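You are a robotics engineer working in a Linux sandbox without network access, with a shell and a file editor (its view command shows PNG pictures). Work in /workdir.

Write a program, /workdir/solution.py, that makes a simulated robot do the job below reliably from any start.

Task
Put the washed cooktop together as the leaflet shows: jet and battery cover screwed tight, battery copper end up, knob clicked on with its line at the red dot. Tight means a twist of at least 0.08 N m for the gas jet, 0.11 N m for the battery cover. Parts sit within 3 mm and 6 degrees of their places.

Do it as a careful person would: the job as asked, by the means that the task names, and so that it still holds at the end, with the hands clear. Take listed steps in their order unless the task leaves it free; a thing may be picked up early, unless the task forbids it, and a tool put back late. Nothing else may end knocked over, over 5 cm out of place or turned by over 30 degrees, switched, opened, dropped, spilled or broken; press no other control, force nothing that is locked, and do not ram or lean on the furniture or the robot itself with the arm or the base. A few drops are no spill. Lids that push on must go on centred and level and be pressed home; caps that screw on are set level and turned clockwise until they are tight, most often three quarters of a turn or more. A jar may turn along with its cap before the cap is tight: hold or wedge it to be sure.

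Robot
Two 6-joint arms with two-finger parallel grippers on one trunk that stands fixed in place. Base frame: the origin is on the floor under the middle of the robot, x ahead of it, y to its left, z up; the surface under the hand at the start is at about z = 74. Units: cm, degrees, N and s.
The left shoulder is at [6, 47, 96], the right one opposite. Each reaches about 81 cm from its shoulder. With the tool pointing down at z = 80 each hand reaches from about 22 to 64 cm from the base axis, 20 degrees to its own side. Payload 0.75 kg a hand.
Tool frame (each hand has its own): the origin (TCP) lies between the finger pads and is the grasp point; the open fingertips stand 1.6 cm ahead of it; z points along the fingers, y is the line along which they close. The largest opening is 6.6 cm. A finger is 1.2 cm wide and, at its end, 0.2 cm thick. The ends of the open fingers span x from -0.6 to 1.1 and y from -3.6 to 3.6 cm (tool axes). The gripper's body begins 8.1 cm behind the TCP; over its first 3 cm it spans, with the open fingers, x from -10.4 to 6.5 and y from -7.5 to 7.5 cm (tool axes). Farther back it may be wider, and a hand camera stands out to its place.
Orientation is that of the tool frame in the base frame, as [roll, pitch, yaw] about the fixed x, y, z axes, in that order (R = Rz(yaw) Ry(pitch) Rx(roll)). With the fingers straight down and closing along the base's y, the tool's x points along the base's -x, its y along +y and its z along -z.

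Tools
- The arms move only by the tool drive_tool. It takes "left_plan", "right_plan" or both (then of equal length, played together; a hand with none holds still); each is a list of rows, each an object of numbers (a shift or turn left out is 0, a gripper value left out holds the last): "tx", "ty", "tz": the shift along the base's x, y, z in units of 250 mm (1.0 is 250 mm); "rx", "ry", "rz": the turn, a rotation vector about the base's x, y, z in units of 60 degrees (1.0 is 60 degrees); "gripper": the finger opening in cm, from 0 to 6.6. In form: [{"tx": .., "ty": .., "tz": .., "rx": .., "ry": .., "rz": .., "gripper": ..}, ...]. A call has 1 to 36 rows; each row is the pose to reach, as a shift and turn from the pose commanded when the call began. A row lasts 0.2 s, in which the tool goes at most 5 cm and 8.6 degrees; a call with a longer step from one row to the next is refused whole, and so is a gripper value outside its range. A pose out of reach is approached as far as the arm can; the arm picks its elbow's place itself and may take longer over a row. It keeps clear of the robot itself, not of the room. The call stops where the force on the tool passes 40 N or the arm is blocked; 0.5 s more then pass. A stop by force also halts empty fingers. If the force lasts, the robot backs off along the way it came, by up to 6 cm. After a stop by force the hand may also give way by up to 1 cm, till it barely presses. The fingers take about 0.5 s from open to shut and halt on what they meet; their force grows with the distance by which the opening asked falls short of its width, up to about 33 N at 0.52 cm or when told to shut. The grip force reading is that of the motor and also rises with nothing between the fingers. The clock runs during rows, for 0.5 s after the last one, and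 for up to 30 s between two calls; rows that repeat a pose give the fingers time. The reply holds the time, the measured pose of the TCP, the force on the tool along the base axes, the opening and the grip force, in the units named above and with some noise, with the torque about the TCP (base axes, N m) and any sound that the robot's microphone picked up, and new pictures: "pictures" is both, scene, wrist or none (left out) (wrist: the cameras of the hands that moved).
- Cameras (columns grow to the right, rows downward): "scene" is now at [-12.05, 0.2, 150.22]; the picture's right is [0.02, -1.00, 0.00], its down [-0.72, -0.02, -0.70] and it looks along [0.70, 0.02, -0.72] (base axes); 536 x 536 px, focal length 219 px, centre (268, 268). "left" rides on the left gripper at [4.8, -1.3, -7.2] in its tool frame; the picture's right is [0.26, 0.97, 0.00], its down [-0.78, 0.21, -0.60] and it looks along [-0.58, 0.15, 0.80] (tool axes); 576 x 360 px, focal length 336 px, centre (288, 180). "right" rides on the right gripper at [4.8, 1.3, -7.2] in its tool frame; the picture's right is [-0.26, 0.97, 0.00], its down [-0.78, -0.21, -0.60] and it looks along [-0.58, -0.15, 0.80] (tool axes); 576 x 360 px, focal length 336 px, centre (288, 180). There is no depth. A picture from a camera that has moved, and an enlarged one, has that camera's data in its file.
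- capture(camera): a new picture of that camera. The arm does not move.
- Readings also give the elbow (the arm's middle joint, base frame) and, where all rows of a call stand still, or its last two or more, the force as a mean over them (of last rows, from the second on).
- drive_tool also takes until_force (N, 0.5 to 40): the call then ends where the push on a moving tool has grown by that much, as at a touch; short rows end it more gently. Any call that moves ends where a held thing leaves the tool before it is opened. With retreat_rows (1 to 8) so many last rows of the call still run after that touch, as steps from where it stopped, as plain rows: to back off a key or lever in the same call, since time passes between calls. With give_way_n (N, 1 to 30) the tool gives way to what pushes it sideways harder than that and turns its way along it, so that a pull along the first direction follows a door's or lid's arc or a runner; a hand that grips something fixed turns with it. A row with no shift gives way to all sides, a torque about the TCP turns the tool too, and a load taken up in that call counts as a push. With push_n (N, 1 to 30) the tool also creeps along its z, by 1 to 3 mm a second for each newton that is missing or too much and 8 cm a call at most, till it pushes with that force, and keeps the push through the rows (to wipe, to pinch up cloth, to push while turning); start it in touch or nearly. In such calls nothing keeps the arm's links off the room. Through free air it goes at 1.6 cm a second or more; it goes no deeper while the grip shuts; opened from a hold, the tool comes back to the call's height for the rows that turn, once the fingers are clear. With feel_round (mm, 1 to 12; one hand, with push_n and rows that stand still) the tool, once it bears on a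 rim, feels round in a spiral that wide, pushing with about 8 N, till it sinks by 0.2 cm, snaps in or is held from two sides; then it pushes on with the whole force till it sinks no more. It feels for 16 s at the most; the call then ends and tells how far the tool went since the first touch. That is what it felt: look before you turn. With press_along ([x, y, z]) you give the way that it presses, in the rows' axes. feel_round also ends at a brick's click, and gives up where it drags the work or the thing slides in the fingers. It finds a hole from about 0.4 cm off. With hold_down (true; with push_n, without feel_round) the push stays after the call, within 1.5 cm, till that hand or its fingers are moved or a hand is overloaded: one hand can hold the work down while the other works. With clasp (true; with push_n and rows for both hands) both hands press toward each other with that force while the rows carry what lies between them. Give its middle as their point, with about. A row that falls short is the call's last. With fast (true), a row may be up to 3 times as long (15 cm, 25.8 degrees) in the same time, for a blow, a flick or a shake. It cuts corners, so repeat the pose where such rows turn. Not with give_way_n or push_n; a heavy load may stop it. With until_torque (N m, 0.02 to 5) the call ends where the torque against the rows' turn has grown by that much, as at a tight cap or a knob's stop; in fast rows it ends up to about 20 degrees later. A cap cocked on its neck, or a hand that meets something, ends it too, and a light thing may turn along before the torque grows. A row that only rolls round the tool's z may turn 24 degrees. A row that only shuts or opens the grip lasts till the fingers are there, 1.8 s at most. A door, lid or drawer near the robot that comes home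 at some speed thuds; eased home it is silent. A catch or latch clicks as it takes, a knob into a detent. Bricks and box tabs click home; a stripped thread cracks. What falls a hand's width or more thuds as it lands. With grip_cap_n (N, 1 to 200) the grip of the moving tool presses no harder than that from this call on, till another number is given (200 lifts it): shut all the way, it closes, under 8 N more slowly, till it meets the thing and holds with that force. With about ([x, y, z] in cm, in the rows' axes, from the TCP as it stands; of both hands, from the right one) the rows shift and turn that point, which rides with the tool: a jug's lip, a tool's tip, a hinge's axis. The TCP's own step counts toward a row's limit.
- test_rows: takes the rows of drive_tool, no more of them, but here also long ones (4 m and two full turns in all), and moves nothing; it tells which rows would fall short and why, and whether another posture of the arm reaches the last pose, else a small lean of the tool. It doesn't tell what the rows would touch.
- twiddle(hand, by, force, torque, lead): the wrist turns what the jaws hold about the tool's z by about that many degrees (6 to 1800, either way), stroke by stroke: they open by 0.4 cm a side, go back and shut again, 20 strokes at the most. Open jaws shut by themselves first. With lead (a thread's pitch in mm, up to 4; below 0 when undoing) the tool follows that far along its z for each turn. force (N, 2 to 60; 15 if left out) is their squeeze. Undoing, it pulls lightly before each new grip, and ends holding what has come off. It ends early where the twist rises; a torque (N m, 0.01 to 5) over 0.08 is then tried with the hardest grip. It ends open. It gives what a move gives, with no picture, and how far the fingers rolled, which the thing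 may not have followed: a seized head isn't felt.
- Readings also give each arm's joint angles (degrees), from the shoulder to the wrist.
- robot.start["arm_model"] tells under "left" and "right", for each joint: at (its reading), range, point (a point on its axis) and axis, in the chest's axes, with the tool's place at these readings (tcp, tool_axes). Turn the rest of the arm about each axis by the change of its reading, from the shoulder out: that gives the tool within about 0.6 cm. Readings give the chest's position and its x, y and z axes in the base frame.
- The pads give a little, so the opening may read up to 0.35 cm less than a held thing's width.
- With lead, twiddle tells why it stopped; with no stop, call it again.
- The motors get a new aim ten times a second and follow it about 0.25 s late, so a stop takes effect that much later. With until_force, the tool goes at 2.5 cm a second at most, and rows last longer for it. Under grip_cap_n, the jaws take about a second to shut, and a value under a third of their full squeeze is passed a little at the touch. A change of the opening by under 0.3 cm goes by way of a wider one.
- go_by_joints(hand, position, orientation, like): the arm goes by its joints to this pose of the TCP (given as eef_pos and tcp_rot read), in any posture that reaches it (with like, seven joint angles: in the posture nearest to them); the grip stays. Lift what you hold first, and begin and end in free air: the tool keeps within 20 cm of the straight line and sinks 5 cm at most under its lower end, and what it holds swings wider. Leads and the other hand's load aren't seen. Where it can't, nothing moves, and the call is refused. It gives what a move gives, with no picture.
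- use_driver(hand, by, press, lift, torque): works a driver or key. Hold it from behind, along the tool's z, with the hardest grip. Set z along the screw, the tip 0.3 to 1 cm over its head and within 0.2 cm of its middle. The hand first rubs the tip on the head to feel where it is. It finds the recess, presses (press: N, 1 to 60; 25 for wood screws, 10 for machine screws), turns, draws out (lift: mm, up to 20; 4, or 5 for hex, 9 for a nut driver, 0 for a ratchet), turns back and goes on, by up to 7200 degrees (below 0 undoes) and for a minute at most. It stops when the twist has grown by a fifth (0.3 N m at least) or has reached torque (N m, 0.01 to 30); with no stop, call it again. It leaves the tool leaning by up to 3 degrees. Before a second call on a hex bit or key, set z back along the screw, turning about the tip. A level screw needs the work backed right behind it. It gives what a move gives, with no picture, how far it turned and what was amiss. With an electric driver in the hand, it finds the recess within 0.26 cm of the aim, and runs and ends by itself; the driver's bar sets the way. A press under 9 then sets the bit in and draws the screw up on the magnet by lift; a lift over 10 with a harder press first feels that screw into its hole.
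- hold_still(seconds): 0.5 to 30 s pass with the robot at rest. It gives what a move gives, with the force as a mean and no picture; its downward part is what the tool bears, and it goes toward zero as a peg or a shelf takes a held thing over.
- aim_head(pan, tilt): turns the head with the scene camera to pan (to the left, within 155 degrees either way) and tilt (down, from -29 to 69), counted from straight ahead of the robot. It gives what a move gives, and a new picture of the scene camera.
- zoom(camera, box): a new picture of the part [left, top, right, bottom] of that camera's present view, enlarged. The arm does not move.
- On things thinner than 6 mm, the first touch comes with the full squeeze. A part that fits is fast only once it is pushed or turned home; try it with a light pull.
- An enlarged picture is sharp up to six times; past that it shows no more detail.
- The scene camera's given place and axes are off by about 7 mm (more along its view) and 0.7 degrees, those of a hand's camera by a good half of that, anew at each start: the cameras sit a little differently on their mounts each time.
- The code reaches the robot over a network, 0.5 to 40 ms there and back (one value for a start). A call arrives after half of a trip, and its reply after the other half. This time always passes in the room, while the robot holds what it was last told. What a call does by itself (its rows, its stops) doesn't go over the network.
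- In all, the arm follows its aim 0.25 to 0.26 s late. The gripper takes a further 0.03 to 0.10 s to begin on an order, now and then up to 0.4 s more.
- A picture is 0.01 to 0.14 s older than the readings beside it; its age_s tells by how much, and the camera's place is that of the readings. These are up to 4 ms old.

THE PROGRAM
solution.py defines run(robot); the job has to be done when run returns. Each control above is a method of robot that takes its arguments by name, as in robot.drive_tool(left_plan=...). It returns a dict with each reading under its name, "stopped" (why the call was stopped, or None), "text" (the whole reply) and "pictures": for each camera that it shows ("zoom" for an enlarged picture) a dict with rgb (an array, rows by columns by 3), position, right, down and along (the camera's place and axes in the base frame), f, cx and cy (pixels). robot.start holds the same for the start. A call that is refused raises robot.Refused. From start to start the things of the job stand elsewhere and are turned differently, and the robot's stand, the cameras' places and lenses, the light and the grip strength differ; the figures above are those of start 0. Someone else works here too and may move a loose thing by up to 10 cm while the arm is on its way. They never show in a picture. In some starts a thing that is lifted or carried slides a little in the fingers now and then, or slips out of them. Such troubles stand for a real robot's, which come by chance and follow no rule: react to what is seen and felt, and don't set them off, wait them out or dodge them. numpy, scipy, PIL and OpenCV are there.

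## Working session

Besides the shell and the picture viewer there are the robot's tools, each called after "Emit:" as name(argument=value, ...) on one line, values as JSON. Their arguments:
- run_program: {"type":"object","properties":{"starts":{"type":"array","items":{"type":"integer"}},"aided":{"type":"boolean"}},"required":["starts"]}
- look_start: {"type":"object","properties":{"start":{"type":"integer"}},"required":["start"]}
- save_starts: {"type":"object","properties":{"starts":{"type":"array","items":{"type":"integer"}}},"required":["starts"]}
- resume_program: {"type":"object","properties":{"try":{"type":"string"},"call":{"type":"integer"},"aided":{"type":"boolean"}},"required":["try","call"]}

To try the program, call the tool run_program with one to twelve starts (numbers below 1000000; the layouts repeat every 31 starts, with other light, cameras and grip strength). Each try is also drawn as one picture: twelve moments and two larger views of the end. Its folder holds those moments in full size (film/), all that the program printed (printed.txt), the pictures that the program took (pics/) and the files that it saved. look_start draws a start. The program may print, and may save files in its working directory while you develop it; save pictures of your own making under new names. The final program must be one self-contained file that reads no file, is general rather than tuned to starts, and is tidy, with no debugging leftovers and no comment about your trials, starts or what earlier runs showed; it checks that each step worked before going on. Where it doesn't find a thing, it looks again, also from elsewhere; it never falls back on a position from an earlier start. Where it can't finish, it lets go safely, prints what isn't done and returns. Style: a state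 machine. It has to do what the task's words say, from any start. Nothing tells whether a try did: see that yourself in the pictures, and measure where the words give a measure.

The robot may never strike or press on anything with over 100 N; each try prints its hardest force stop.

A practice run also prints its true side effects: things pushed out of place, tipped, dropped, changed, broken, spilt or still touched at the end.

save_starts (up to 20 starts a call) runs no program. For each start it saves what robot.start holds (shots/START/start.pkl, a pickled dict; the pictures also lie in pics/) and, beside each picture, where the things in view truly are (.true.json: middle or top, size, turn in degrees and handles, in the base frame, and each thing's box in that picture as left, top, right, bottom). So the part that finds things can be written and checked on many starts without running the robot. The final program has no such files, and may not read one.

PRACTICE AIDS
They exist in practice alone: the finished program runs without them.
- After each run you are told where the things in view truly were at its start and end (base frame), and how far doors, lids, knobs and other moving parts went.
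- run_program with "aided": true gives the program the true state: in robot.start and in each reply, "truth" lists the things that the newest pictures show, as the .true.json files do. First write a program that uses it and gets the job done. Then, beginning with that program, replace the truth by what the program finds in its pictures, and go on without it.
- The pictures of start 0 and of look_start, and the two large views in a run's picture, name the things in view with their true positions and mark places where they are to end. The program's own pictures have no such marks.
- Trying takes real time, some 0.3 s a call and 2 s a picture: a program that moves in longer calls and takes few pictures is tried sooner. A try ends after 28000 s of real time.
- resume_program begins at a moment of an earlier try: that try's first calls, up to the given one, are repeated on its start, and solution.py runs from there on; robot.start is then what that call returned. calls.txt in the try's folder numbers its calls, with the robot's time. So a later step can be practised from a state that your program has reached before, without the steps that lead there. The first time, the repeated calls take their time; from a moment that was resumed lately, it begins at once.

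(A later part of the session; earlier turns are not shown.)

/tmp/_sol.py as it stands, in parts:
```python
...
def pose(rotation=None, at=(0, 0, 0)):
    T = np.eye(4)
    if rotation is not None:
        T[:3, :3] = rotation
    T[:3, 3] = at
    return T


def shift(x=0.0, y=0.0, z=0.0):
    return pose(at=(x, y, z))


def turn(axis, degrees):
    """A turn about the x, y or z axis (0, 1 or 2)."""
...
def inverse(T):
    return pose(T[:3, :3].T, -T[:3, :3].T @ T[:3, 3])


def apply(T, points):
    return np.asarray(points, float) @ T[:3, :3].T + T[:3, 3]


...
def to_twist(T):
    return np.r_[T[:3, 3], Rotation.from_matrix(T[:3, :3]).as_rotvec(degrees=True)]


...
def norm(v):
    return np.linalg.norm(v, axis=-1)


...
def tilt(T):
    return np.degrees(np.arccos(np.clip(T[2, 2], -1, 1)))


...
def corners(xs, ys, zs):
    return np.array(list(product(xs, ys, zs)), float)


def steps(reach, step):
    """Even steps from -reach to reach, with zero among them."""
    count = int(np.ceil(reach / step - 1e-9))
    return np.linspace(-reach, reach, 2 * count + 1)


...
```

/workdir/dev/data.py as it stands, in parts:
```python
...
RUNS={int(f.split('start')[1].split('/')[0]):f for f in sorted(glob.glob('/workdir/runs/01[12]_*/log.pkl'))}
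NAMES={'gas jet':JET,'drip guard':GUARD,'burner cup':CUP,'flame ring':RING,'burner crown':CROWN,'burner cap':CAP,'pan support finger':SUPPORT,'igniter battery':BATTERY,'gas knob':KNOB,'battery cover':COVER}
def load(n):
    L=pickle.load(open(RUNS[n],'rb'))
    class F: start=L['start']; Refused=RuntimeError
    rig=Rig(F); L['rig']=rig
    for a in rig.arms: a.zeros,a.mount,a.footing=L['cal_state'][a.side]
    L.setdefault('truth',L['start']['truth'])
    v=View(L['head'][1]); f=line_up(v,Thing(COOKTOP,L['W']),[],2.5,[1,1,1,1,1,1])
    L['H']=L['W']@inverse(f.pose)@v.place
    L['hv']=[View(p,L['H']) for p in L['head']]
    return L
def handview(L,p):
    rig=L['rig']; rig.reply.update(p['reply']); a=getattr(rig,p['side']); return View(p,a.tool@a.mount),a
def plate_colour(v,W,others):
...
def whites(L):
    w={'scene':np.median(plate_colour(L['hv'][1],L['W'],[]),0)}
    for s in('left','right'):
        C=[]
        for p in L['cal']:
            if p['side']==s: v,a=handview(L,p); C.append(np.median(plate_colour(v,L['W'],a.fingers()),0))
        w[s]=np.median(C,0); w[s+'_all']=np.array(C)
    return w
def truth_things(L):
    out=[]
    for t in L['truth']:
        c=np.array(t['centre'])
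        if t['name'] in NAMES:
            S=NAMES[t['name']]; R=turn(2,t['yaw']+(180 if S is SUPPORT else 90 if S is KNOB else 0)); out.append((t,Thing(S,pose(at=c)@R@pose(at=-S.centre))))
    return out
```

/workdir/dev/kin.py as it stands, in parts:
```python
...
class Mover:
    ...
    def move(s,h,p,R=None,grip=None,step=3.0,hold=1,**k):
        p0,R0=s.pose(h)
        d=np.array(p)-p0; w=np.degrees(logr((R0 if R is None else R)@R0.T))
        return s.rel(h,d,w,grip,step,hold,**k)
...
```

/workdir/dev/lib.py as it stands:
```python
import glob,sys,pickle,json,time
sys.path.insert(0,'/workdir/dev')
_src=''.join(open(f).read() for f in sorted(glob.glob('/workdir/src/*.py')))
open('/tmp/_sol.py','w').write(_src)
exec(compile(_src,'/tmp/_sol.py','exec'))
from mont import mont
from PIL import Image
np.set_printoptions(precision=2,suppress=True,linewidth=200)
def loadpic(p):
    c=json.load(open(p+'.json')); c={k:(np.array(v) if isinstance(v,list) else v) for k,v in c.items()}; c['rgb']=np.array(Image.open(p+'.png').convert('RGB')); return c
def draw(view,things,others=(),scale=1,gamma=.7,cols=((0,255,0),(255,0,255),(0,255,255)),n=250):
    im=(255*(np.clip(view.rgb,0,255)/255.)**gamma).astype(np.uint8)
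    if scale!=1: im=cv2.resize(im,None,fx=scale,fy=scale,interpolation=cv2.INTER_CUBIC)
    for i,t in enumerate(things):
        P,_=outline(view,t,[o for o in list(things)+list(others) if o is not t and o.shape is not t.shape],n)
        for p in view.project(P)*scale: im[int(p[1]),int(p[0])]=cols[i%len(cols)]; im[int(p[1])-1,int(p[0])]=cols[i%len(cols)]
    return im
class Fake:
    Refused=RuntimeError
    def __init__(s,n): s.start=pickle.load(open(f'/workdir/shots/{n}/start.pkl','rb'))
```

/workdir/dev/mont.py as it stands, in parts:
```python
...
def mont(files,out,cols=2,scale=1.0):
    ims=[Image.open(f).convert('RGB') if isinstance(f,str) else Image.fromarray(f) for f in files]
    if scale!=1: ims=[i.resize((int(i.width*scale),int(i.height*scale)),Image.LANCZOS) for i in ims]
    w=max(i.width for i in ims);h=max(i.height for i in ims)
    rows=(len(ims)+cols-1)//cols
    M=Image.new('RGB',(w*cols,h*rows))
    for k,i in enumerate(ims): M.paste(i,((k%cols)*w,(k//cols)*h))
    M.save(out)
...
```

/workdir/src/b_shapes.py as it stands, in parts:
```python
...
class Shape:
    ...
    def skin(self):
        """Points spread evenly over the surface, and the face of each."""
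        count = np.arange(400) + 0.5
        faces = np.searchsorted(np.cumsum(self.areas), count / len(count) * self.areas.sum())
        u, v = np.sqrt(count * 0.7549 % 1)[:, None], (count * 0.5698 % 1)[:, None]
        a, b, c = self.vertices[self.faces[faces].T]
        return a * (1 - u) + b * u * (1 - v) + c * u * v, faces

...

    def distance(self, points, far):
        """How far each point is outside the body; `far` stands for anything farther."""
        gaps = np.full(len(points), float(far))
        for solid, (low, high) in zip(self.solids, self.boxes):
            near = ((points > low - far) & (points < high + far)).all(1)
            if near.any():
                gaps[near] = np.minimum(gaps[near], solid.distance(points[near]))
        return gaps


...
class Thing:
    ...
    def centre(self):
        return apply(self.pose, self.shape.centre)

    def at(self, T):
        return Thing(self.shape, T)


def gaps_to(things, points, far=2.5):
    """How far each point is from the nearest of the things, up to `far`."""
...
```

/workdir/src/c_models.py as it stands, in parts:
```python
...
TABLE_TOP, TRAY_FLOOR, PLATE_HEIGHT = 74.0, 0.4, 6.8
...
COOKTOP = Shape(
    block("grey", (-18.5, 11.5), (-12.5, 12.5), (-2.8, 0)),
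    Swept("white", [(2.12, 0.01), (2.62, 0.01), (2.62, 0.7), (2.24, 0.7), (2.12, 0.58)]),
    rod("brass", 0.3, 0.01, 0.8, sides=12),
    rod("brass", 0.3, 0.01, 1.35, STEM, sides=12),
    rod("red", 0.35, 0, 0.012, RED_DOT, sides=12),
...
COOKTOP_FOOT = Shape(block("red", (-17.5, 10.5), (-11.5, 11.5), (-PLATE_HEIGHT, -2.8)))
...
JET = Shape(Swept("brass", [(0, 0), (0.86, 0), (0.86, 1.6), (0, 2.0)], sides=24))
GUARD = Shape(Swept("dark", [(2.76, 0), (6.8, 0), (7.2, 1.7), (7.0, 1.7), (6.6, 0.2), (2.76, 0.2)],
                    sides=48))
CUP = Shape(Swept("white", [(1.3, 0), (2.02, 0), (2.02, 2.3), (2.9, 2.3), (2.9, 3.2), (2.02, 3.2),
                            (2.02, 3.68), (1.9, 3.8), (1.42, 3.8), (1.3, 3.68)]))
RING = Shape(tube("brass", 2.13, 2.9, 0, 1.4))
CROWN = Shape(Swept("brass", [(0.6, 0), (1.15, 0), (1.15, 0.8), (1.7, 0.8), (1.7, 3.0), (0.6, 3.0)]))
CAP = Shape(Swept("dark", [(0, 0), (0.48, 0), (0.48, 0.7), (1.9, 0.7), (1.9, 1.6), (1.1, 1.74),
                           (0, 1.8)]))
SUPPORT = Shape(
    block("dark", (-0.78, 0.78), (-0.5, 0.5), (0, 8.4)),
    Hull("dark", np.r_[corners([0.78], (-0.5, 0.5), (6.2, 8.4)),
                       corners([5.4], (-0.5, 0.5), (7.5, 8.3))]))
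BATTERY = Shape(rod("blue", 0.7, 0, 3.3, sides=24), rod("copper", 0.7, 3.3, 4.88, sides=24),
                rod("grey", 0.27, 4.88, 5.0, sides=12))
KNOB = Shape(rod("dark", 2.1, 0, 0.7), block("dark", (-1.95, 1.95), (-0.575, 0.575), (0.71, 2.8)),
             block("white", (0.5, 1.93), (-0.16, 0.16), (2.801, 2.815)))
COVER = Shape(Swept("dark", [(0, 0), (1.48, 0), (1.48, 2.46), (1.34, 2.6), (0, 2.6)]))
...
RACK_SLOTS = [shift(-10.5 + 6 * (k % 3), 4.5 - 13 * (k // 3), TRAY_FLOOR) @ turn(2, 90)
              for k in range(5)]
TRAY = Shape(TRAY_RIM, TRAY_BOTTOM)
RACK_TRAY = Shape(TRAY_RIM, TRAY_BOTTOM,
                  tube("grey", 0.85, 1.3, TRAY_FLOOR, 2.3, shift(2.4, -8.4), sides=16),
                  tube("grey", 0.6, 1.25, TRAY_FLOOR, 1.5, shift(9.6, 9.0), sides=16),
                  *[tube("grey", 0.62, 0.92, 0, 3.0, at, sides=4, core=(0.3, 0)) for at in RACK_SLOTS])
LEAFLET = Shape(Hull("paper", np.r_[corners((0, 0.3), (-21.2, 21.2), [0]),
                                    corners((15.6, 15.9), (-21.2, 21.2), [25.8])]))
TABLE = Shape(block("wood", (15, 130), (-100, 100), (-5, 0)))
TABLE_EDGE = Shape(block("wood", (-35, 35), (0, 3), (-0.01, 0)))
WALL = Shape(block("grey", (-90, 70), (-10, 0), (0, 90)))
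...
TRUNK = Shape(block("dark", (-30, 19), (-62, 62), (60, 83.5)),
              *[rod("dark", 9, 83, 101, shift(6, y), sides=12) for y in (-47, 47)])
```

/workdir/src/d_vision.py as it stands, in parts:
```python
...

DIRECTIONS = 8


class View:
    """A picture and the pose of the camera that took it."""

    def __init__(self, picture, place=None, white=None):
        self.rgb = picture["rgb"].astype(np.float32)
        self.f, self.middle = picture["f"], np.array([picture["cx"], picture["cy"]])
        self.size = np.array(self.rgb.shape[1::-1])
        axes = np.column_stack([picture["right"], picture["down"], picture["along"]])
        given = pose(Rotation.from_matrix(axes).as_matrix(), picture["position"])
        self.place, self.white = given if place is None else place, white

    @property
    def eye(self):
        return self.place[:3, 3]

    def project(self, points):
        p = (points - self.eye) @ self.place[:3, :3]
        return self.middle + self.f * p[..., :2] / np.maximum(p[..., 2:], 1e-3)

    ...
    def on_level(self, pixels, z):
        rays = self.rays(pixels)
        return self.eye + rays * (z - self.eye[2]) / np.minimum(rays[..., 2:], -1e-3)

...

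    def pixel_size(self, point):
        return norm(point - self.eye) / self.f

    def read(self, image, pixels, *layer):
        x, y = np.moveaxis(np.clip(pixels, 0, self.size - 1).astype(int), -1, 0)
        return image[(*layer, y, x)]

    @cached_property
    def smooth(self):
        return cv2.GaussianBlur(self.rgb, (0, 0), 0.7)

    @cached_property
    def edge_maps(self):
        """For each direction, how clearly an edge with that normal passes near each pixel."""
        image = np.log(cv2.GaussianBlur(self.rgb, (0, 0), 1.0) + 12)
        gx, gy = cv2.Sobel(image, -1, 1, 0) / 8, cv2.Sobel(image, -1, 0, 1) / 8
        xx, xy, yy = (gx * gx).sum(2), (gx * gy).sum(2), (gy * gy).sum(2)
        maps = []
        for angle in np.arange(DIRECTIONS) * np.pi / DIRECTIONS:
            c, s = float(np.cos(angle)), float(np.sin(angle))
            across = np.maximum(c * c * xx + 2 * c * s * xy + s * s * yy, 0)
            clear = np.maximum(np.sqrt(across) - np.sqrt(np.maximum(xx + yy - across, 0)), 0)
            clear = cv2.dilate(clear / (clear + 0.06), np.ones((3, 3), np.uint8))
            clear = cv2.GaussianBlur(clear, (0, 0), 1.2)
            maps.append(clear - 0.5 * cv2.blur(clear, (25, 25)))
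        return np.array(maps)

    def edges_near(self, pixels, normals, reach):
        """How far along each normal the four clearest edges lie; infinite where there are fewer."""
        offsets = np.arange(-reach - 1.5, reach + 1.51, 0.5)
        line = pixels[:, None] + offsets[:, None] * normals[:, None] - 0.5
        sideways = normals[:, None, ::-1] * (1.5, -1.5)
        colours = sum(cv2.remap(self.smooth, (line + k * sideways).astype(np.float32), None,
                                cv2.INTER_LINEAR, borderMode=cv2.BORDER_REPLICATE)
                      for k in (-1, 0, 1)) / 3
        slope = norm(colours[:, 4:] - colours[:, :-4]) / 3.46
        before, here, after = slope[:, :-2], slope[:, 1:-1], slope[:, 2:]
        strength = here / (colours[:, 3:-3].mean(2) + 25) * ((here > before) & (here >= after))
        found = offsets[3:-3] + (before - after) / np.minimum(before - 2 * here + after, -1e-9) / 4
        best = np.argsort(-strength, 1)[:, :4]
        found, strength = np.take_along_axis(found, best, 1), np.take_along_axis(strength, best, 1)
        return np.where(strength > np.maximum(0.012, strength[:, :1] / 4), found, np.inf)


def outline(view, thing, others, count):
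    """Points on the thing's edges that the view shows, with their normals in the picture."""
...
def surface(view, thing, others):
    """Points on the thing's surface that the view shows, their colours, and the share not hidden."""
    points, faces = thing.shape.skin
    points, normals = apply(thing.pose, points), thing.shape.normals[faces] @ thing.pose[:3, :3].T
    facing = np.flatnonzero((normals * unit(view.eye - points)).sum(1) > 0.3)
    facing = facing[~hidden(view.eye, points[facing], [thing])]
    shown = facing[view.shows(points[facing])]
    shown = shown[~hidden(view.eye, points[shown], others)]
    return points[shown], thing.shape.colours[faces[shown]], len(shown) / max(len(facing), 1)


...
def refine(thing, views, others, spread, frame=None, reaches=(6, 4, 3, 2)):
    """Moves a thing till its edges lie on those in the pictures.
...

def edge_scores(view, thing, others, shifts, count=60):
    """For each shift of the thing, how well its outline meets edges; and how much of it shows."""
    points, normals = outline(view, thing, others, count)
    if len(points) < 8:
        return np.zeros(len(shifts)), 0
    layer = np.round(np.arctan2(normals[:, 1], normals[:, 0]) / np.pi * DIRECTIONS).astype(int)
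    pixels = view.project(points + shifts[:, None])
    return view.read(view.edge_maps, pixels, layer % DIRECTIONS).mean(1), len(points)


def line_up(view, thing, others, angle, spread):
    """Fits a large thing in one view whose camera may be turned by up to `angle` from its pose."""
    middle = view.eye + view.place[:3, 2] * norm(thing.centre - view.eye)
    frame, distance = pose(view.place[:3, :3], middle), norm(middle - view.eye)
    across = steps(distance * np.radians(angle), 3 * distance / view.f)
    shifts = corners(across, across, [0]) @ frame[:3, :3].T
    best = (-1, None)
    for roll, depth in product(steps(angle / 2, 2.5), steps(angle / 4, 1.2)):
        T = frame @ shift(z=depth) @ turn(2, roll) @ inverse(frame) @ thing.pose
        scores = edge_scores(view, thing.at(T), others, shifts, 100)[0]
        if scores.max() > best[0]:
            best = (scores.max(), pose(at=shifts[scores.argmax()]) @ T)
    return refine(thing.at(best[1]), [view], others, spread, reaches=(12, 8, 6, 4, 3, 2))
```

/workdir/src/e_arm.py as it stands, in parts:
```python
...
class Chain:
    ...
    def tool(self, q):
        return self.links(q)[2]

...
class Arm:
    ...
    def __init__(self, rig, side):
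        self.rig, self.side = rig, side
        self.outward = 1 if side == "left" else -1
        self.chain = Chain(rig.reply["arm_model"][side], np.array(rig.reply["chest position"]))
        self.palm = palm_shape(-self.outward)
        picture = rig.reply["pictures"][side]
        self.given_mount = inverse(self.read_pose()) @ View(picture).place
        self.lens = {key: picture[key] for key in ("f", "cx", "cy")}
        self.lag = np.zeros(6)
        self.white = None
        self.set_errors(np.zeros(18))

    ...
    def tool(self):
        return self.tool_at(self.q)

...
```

View /tmp/a.png

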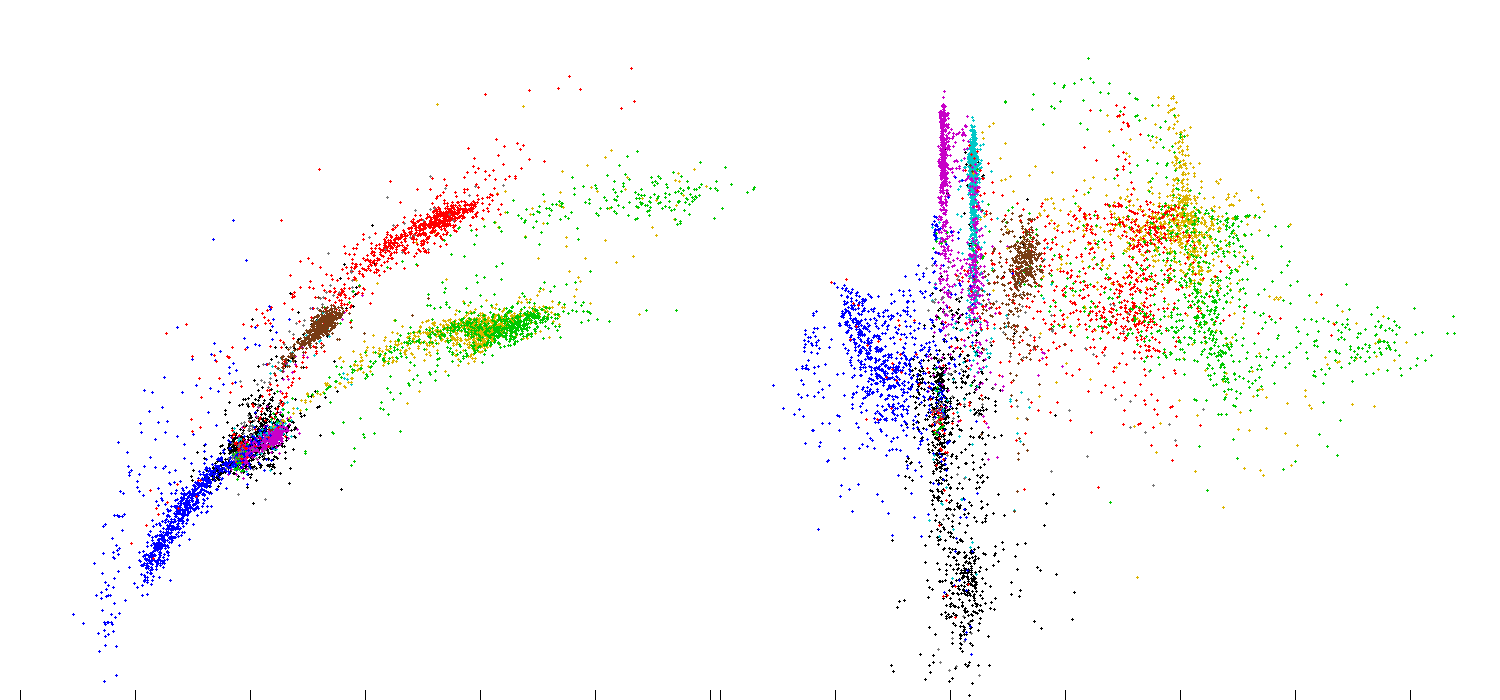

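```bash
cd /workdir && python3 - <<'E'
s=open('src/d_vision.py').read()
s=s.replace('''DIRECTIONS = 8

''','''DIRECTIONS = 8
COLOURS = ["dark", "brass", "copper", "blue", "white", "cream", "wood"]
NO_SHIFT = np.zeros((1, 3))


def ramp(x, zero, one):
    return np.clip((x - zero) / (one - zero), 0, 1)

''')
s=s.replace('''    """A picture and the pose of the camera that took it."""

    def __init__(self, picture, place=None, white=None):
        self.rgb = picture["rgb"].astype(np.float32)
        self.f, self.middle = picture["f"], np.array([picture["cx"], picture["cy"]])
        self.size = np.array(self.rgb.shape[1::-1])
        axes = np.column_stack([picture["right"], picture["down"], picture["along"]])
        given = pose(Rotation.from_matrix(axes).as_matrix(), picture["position"])
        self.place, self.white = given if place is None else place, white
''','''    """A picture, the pose of the camera that took it, and how that camera shows plain steel."""

    def __init__(self, picture, place, steel=None):
        self.rgb = np.asarray(picture["rgb"], np.float32)
        self.f, self.middle = picture["f"], np.array([picture["cx"], picture["cy"]])
        self.size = np.array(self.rgb.shape[1::-1])
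        self.place, self.steel = place, steel

    @cached_property
    def halved(self):
        rgb = cv2.resize(self.rgb[:self.size[1] // 2 * 2, :self.size[0] // 2 * 2], None,
                         fx=0.5, fy=0.5, interpolation=cv2.INTER_AREA)
        cx, cy = self.middle / 2
        return View(dict(rgb=rgb, f=self.f / 2, cx=cx, cy=cy), self.place, self.steel)

    def coarsened(self, point, step):
        """The view, shrunk till a step at that point is about three pixels long."""
        fine = step > 4 * self.pixel_size(point) and self.size.min() > 80
        return self.halved.coarsened(point, step) if fine else self
''')
s=s.replace('''class View:''','''def given_place(picture):
    axes = np.column_stack([picture["right"], picture["down"], picture["along"]])
    return pose(Rotation.from_matrix(axes).as_matrix(), picture["position"])


class View:''')
s=s.replace('''    def edges_near(self''','''    @cached_property
    def colour_maps(self):
        """For each of COLOURS, how well each pixel goes with it."""
        r, g, b = np.moveaxis(np.log((self.smooth + 4) / (self.steel + 4)), -1, 0)
        red, yellow, light = r - g, g - b, np.maximum(np.maximum(r, g), b)
        return np.array([
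            ramp(light, -0.5, -0.85) * ramp(np.abs(yellow), 0.6, 0.3),
            ramp(yellow, 0.4, 0.6) * ramp(red - 0.3 * yellow, 0.22, 0.12),
            ramp(red, 0.33, 0.42) * ramp(red - 0.3 * yellow, 0.12, 0.22),
            ramp(yellow, -0.08, -0.2) * ramp(light, -1.9, -1.5),
            ramp(light, -1.0, -0.6) * ramp(yellow, 0.13, 0.03),
            ramp(light, -0.8, -0.4) * ramp(np.abs(yellow - 0.1), 0.1, 0.05),
            ramp(np.abs(red - 0.28), 0.15, 0.08) * ramp(np.abs(yellow - 0.31), 0.22, 0.12)])

    def covered(self, things):
        """A mask of the pixels that the things take up."""
        mask = np.zeros(self.size[::-1], np.uint8)
        for thing in things:
            triangles = apply(thing.pose, thing.shape.triangles)
            ahead = ((triangles - self.eye) @ self.place[:3, 2]).min(1) > 0.5
            for triangle in self.project(triangles[ahead]).astype(np.int32):
                cv2.fillConvexPoly(mask, triangle, 1)
        return cv2.dilate(mask, np.ones((5, 5), np.uint8)) > 0

    def edges_near(self''')
s=s.replace('''    return points[shown], thing.shape.colours[faces[shown]], len(shown) / max(len(facing), 1)''','''    return points[shown], thing.shape.colours[faces[shown]], len(shown) / max(len(facing), 1)''')
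i=s.index('def edge_scores'); j=s.index('def line_up')
s=s[:i]+'''def edge_scores(view, thing, others, shifts, count=60):
    """For each shift of the thing, how well its outline meets edges in the picture."""
    points, normals = outline(view, thing, others, count)
    if len(points) < 8:
        return np.zeros(len(shifts))
    layer = np.round(np.arctan2(normals[:, 1], normals[:, 0]) / np.pi * DIRECTIONS).astype(int)
    pixels = view.project(points + shifts[:, None])
    return view.read(view.edge_maps, pixels, layer % DIRECTIONS).mean(1).clip(0)


def likeness(views, thing, others, step, shifts=NO_SHIFT):
    """For each shift of the thing, how well the views go with its edges and its colours."""
    total, shares = np.zeros(len(shifts)), 0
    for view in views:
        view = view.coarsened(thing.centre, step)
        points, colours, share = surface(view, thing, others)
        fits, weights = 0, 0
        for layer, colour in enumerate(COLOURS):
            coloured = points[colours == colour]
            if len(coloured):
                pixels = view.project(coloured[::len(coloured) // 40 + 1] + shifts[:, None])
                fits += len(coloured) ** 0.5 * view.read(view.colour_maps, pixels, layer).mean(1)
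                weights += len(coloured) ** 0.5
        if weights:
            total += share * edge_scores(view, thing, others, shifts) * fits / weights
            shares += share
    return total / max(shares, 0.5)


def snap(views, guesses, others, reach, spread, frame=None, step=None):
    """The thing as it goes best with the views, and how well, starting from several guesses.

    Each guess is tried at shifts of up to `reach`, along the axes of `frame` that are free to move.
    """
    step = step or guesses[0].shape.radius / 8
    axes = np.eye(3) if frame is None else frame[:3, :3]
    shifts = corners(*[steps(limit, step) for limit in reach]) @ axes.T
    ranked = []
    for guess in guesses:
        scores = likeness(views, guess, others, step, shifts)
        ranked.append((scores.max(), guess.at(pose(at=shifts[scores.argmax()]) @ guess.pose)))
    ranked.sort(key=lambda pair: -pair[0])
    results = []
    for score, thing in ranked[:3]:
        if score < 0.6 * ranked[0][0]:
            break
        widest = np.clip(step / min(view.pixel_size(thing.centre) for view in views), 3, 16)
        reaches = np.round(np.geomspace(widest, 2, 4 if widest < 8 else 6))
        thing = thing.at(refine(thing, views, others, spread, frame, reaches).pose)
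        results.append((thing, likeness(views, thing, others, step / 2)[0]))
    return max(results, key=lambda pair: pair[1])


'''+s[j:]
s=s.replace("others, shifts, 100)[0]","others, shifts, 100)")
open('src/d_vision.py','w').write(s)
s=open('src/e_arm.py').read()
s=s.replace("View(picture).place","given_place(picture)").replace("self.white","self.steel").replace("white","steel")
open('src/e_arm.py','w').write(s)
s=open('src/b_shapes.py').read()
s=s.replace('''        count = np.arange(400) + 0.5
        faces = np.searchsorted(np.cumsum(self.areas), count / len(count) * self.areas.sum())
''','''        count = np.arange(400) + 0.5
        shares = self.areas / np.array([self.areas[self.colours == c].sum() for c in self.colours]) ** 0.4
        faces = np.searchsorted(np.cumsum(shares), count / len(count) * shares.sum())
''').replace('"""Points spread evenly over the surface, and the face of each."""','"""Points spread over the surface, more densely on rare colours, and the face of each."""')
s=s.replace('''    def distance(self, points, far):''','''    @cached_property
    def round(self):
        return all(isinstance(s, Swept) and not s.core.any() for s in self.solids)

    @cached_property
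    def rests(self):
        """The poses in which the body can lie on the level z = 0, but for a turn about z."""
        weight = self.vertices[self.faces].mean(1).T @ self.areas / self.areas.sum()
        hull, rests = ConvexHull(self.vertices), [np.eye(4)]
        for *down, offset in hull.equations:
            height = -offset - weight @ down
            foot = weight + height * np.array(down)
            if (hull.equations @ np.r_[foot, 1]).max() > 1e-4:
                continue
            if self.round:
                down = [np.hypot(down[0], down[1]), 0, down[2]]
            if all(rest[2, :3] @ down > -0.99 for rest in rests):
                turned = Rotation.align_vectors([[0, 0, -1]], [down])[0].as_matrix()
                rests.append(pose(turned, (0, 0, -offset)))
        return rests

    def distance(self, points, far):''')
open('src/b_shapes.py','w').write(s)
s=open('dev/data.py').read()
s=s.replace("v=View(L['head'][1]);","v=View(L['head'][1],given_place(L['head'][1]));").replace("    return L\n","    L['w']={}; L['w']=whites(L)\n    for v in L['hv']: v.steel=L['w']['scene']\n    return L\n").replace("View(p,a.tool@a.mount),a","View(p,a.tool@a.mount,L['w'].get(a.side)),a")
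open('dev/data.py','w').write(s)
E
cat > src/g_scene.py <<'E'


# ---------------------------------------------------------------- what stands on the table

ON_A_LEVEL = np.array([2, 2, 0.01, 0.01, 0.01, 10])    # how far a thing that stands flat may be off
LYING_LOOSE = np.array([1, 1, 0.15, 5, 5, 15])         # and one that may lean on something
SURE = 0.2                                             # a likeness from which a part counts as seen


def resting(shape, rest, place):
    """The shape in one of its rests, with its middle over a place, at every heading that matters."""
    alike = shape.round and abs(rest[2, 2]) > 0.99
    middle = apply(rest, shape.centre)
    rest = shift(-middle[0], -middle[1]) @ rest
    return [Thing(shape, pose(at=place) @ turn(2, angle) @ rest)
            for angle in ([0] if alike else range(0, 360, 30 if shape is CAP else 15))]


def find_on_level(view, shape, place, reach, yaws, others=()):
    """Looks for a large thing that stands somewhere round a place, by its edges alone."""
    step = 3 * view.pixel_size(place[:3, 3])
    shifts = corners(steps(reach[0], step), steps(reach[1], step), [0])
    best = (0, place)
    for yaw in yaws:
        T = place @ turn(2, yaw)
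        scores = edge_scores(view, Thing(shape, T), others, shifts, 100)
        if scores.max() > best[0]:
            best = (scores.max(), pose(at=shifts[scores.argmax()]) @ T)
    return refine(Thing(shape, best[1]), [view], others, ON_A_LEVEL, reaches=(8, 6, 4, 3, 2))


class Scene:
    """The things on the table, as far as they are known."""

    def __init__(self, cooktop):
        self.cooktop = Thing(COOKTOP, cooktop)
        self.trays, self.furniture = [], []
        self.loose, self.fitted = [], []

    @property
    def things(self):
        foot = Thing(COOKTOP_FOOT, self.cooktop.pose)
        return [self.cooktop, foot, *self.trays, *self.furniture, *self.loose, *self.fitted]

    def without(self, part):
        return [thing for thing in self.things if thing is not part]

    def floor(self, point):
        """The height of the level that a thing at this point stands on."""
        x, y, _ = apply(inverse(self.cooktop.pose), point)
        if -18.5 < x < 11.5 and abs(y) < 12.5:
            return self.cooktop.pose[2, 3]
        for tray in self.trays:
            x, y, _ = apply(inverse(tray.pose), point)
            if abs(x) < 16 and abs(y) < 15.5:
                return TABLE_TOP + TRAY_FLOOR
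        return TABLE_TOP

    def spots(self, view, shape, others):
        """Places under those patches of the shape's colour that no known thing accounts for."""
        colours = set(shape.colours) & set(COLOURS[:4]) or {"white"}
        patch = sum(view.colour_maps[COLOURS.index(colour)] for colour in colours)
        alike = [thing for thing in others if thing.shape not in (TRAY, RACK_TRAY, TABLE, WALL)]
        if shape is CUP or "brass" in colours:
            alike = [thing for thing in alike if thing.shape is not COOKTOP]
        grid = np.stack(np.meshgrid(*map(np.arange, view.size)), -1)
        x, y, _ = np.moveaxis(view.on_level(grid, TABLE_TOP + 1), -1, 0)
        patch = patch * ~view.covered(alike) * ((x > 20) & (x < 92) & (np.abs(y + 3) < 62))
        size = shape.radius / view.pixel_size(view.on_level(view.size / 2, TABLE_TOP))
        density = cv2.GaussianBlur(patch.astype(np.float32), (0, 0), min(size / 2, 30))
        places = []
        while len(places) < 8 and density.max() > 0.06:
            pixel = cv2.minMaxLoc(density)[3]
            cv2.circle(density, pixel, int(1.2 * size) + 2, 0, -1)
            for level in (self.cooktop.pose[2, 3], TABLE_TOP + TRAY_FLOOR):
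                point = view.on_level(pixel, level + shape.centre[2])
                if abs(self.floor(point) - level) < 1:
                    places.append(np.r_[point[:2], self.floor(point)])
        return places

    def search(self, view, shape, rests, robot_body):
        """The best match for a part of this shape in a view, and its likeness."""
        others, best = self.things + robot_body, (None, 0.0)
        reach = (0.8 * shape.radius + 0.3,) * 2 + (0,)
        for place in self.spots(view, shape, others):
            near = [thing for thing in others
                    if thing.shape.radius > 10 or norm(thing.centre - place) < 25]
            guesses = [guess for rest in rests for guess in resting(shape, rest, place)]
            thing, score = snap([view], guesses, near, reach, ON_A_LEVEL)
            if score > best[1] and gaps_to(near, apply(thing.pose, shape.probes), 1).min() > -0.7:
                best = (thing, score)
        return best
E
cat > /tmp/t8.py <<'E'
exec(open('/workdir/dev/data.py').read())
for k,S in NAMES.items(): print(k,S.round,[(int(tilt(r)),round(r[2,3],2)) for r in S.rests])
ims=[]
for n in RUNS:
    L=load(n); sc=Scene(L['W']); hv=L['hv']; t=time.time(); o=[]
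    for v,S,y in((hv[2],TRAY,30),(hv[3],RACK_TRAY,-32)):
        f=find_on_level(v,S,shift(L['W'][0,3]-3,L['W'][1,3]+y,74),(12,10),steps(15,2.5),sc.things); sc.trays.append(Thing(S,f.pose)); o.append((round(f.agreement,2),to_twist(f.pose)[[0,1,5]]))
    f=find_on_level(hv[0],LEAFLET,shift(75,0,74),(14,14),steps(24,2),sc.things); sc.furniture.append(Thing(LEAFLET,f.pose)); o.append((round(f.agreement,2),to_twist(f.pose)[[0,1,5]]))
    f=find_on_level(hv[0],TABLE_EDGE,shift(65,-68,74),(0,12),steps(9,1),sc.things); o.append((round(f.agreement,2),to_twist(f.pose)[[0,1,5]])); edge=Thing(TABLE_EDGE,f.pose)
    print(n,*o,round(time.time()-t,1)); t=time.time()
    sup=[Thing(SUPPORT,sc.trays[1].pose@s) for s in RACK_SLOTS]; sc.loose+=sup
    print('  sup',np.array([snap([hv[3]],[s],sc.without(s),(.4,.4,0),[.3,.3,.01,.01,.01,2],step=.3)[1] for s in sup]))
    TT=truth_things(L); body=[Thing(TRUNK,np.eye(4))]; o=[]
    for S in(GUARD,CUP,RING,CROWN,KNOB,CAP,COVER,BATTERY,JET):
        rests=[r for r in S.rests if tilt(r)<40]
        R=[sc.search(v,S,rests,body) for v in hv[2:]]; th,s=max(R,key=lambda r:r[1])
        tr=[x for _,x in TT if x.shape is S]; nm=[k for k in NAMES if NAMES[k] is S][0].split()[-1]
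        e=lambda a: norm((a.centre-tr[0].centre)[:2]) if a is not None and tr else -1
        fs=max([r[1] for r in R if e(r[0])>2]+[0])
        o.append('%s %.2f/%.2f e%.1f'%(nm,s,fs,e(th)))
        if s>.1: sc.loose.append(th)
    print('  ',' | '.join(o),round(time.time()-t,1))
    ims.append(draw(hv[0],sc.things[2:]+[edge],n=60)[120:440])
mont(ims,'/tmp/a.png',3)
E
python3 /tmp/t8.py
```

```text
gas jet True [(0, np.float64(0.0)), (89, np.float64(0.86)), (154, np.float64(1.81)), (180, np.float64(2.0))]
drip guard True [(0, np.float64(0.0)), (180, np.float64(1.7))]
burner cup True [(0, np.float64(0.0)), (69, np.float64(1.88)), (180, np.float64(3.8))]
flame ring True [(0, np.float64(0.0)), (89, np.float64(2.9)), (180, np.float64(1.4))]
burner crown True [(0, np.float64(0.0)), (55, np.float64(0.95)), (89, np.float64(1.7)), (180, np.float64(3.0))]
burner cap True [(0, np.float64(0.0)), (89, np.float64(1.9)), (26, np.float64(0.21)), (176, np.float64(1.8))]
pan support finger False [(0, np.float64(0.0)), (89, np.float64(0.78)), (89, np.float64(0.5)), (58, np.float64(0.66)), (89, np.float64(0.5)), (178, np.float64(8.41))]
igniter battery True [(0, np.float64(0.0)), (164, np.float64(4.88)), (89, np.float64(0.7)), (180, np.float64(5.0))]
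gas knob False [(0, np.float64(0.0)), (91, np.float64(2.12)), (94, np.float64(2.14)), (91, np.float64(2.12)), (92, np.float64(2.12)), (91, np.float64(2.12)), (92, np.float64(2.12)), (92, np.float64(2.12)), (94, np.float64(2.14)), (94, np.float64(2.14)), (91, np.float64(2.12)), (92, np.float64(2.12)), (94, np.float64(2.14)), (179, np.float64(2.81)), (125, np.float64(2.11)), (93, np.float64(2.14)), (93, np.float64(2.14)), (125, np.float64(2.11))]
battery cover True [(0, np.float64(0.0)), (89, np.float64(1.48)), (180, np.float64(2.6))]
27 (0.75, array([49.97, 30.01, -4.29])) (0.8, array([ 50.75, -31.97,   0.29])) (0.98, array([76.02, -3.01,  4.81])) (0.0, array([ 65., -68.,   0.])) 1.2
  sup [0.56 0.55 0.56 0.52 0.53]
   guard 0.53/0.18 e1.0 | cup 0.34/0.13 e0.9 | ring 0.47/0.05 e1.0 | crown 0.51/0.08 e0.9 | knob 0.41/0.26 e1.2 | cap 0.56/0.35 e1.1 | cover 0.38/0.38 e16.6 | battery 0.47/0.00 e1.3 | jet 0.58/0.00 e1.3 9.0
3 (0.87, array([49.35, 29.2 ,  0.  ])) (0.8, array([ 49.69, -31.78,   0.02])) (1.0, array([73.35, -3.5 ,  1.7 ])) (0.0, array([ 65., -68.,   0.])) 1.2
  sup [0.53 0.54 0.57 0.51 0.51]
   guard 0.52/0.15 e0.2 | cup 0.29/0.11 e0.3 | ring 0.46/0.03 e0.3 | crown 0.48/0.06 e0.2 | knob 0.51/0.24 e0.2 | cap 0.57/0.32 e0.2 | cover 0.38/0.38 e25.8 | battery 0.50/0.00 e0.2 | jet 0.55/0.01 e0.2 9.4
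1 (0.73, array([48.78, 31.83, -4.83])) (0.79, array([ 50.21, -31.27,   0.92])) (1.0, array([ 77.29,  -0.85, -10.59])) (0.77, array([ 64.9 , -67.02,   0.91])) 0.9
  sup [0.53 0.57 0.59 0.53 0.52]
   guard 0.54/0.05 e1.0 | cup 0.30/0.11 e0.6 | ring 0.48/0.04 e0.7 | crown 0.57/0.06 e0.7 | knob 0.54/0.26 e1.3 | cap 0.57/0.35 e0.9 | cover 0.32/0.32 e17.7 | battery 0.46/0.05 e1.1 | jet 0.59/0.03 e1.1 9.5
11 (0.73, array([46.44, 28.38, -8.55])) (0.83, array([ 48.97, -37.65,   5.97])) (1.0, array([69.94, -2.21,  4.57])) (0.78, array([ 64.67, -71.98,   0.84])) 1.1
  sup [0.5  0.53 0.54 0.47 0.5 ]
   guard 0.52/0.03 e0.8 | cup 0.30/0.15 e0.7 | ring 0.50/0.02 e0.9 | crown 0.53/0.09 e0.7 | knob 0.54/0.18 e1.5 | cap 0.60/0.44 e1.4 | cover 0.57/0.25 e0.6 | battery 0.09/0.09 e37.0 | jet 0.49/0.02 e1.6 11.8
12 (0.85, array([41.32, 30.94,  5.89])) (0.85, array([ 39.77, -32.  ,   0.2 ])) (1.0, array([65.56,  4.11, -6.43])) (0.69, array([ 64.72, -67.92,   0.17])) 1.0
  sup [0.53 0.51 0.53 0.51 0.51]
   guard 0.52/0.08 e0.1 | cup 0.29/0.15 e0.1 | ring 0.44/0.03 e0.1 | crown 0.56/0.04 e0.1 | knob 0.55/0.25 e0.3 | cap 0.58/0.44 e0.2 | cover 0.58/0.13 e0.1 | battery 0.43/0.07 e0.3 | jet 0.60/0.00 e0.4 10.1
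20 (0.78, array([43.81, 24.21,  0.54])) (0.76, array([ 44.39, -36.74,   0.56])) (1.0, array([68.96, -6.  ,  5.15])) (0.77, array([ 65.06, -72.5 ,   0.55])) 1.0
  sup [0.5  0.5  0.52 0.51 0.49]
   guard 0.53/0.05 e0.5 | cup 0.36/0.15 e0.4 | ring 0.46/0.04 e0.4 | crown 0.52/0.06 e0.4 | knob 0.48/0.16 e0.3 | cap 0.59/0.42 e0.5 | cover 0.57/0.16 e0.5 | battery 0.50/0.00 e0.5 | jet 0.57/0.07 e0.4 10.8
23 (0.81, array([43.94, 29.25,  0.06])) (0.87, array([ 44.35, -31.75,   0.01])) (1.0, array([71.69,  2.23,  1.95])) (0.74, array([ 64.7 , -67.74,  -0.  ])) 1.0
  sup [0.55 0.56 0.57 0.54 0.54]
   guard 0.55/0.06 e0.4 | cup 0.26/0.14 e0.4 | ring 0.48/0.08 e0.4 | crown 0.56/0.11 e0.4 | knob 0.49/0.17 e0.3 | cap 0.63/0.45 e0.1 | cover 0.61/0.29 e0.4 | battery 0.48/0.00 e0.3 | jet 0.57/0.00 e0.2 9.7
30 (0.87, array([49.63, 29.31,  0.17])) (0.82, array([ 53.65, -34.13,   2.66])) (1.0, array([76.47, -1.14,  2.91])) (0.73, array([ 64.58, -67.62,   0.32])) 0.9
  sup [0.53 0.55 0.52 0.53 0.52]
   guard 0.52/0.02 e0.5 | cup 0.29/0.16 e0.5 | ring 0.52/0.03 e0.6 | crown 0.55/0.06 e0.5 | knob 0.23/0.23 e82.6 | cap 0.45/0.36 e0.4 | cover 0.27/0.27 e11.3 | battery 0.43/0.12 e0.7 | jet 0.62/0.02 e0.7 8.5
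4 (0.88, array([43.76, 29.03, -0.04])) (0.84, array([ 43.65, -32.26,   2.48])) (1.0, array([71.56, -1.7 , -7.2 ])) (0.7, array([ 65.18, -67.95,   0.02])) 0.9
  sup [0.52 0.54 0.52 0.53 0.53]
   guard 0.52/0.06 e0.4 | cup 0.31/0.15 e0.5 | ring 0.47/0.02 e0.4 | crown 0.52/0.07 e0.4 | knob 0.53/0.15 e0.5 | cap 0.61/0.38 e0.8 | cover 0.58/0.11 e0.4 | battery 0.47/0.08 e0.5 | jet 0.56/0.00 e0.6 8.7
9 (0.87, array([44.26, 29.15, -0.1 ])) (0.8, array([ 44.51, -31.88,  -0.09])) (1.0, array([69.08,  2.32, -8.28])) (0.7, array([ 64.84, -67.94,  -0.08])) 0.9
  sup [0.54 0.56 0.56 0.53 0.55]
   guard 0.51/0.05 e0.1 | cup 0.31/0.17 e0.1 | ring 0.37/0.03 e0.2 | crown 0.58/0.08 e0.2 | knob 0.51/0.26 e0.1 | cap 0.64/0.44 e0.1 | cover 0.59/0.23 e0.2 | battery 0.48/0.13 e0.1 | jet 0.55/0.02 e0.0 8.7
```

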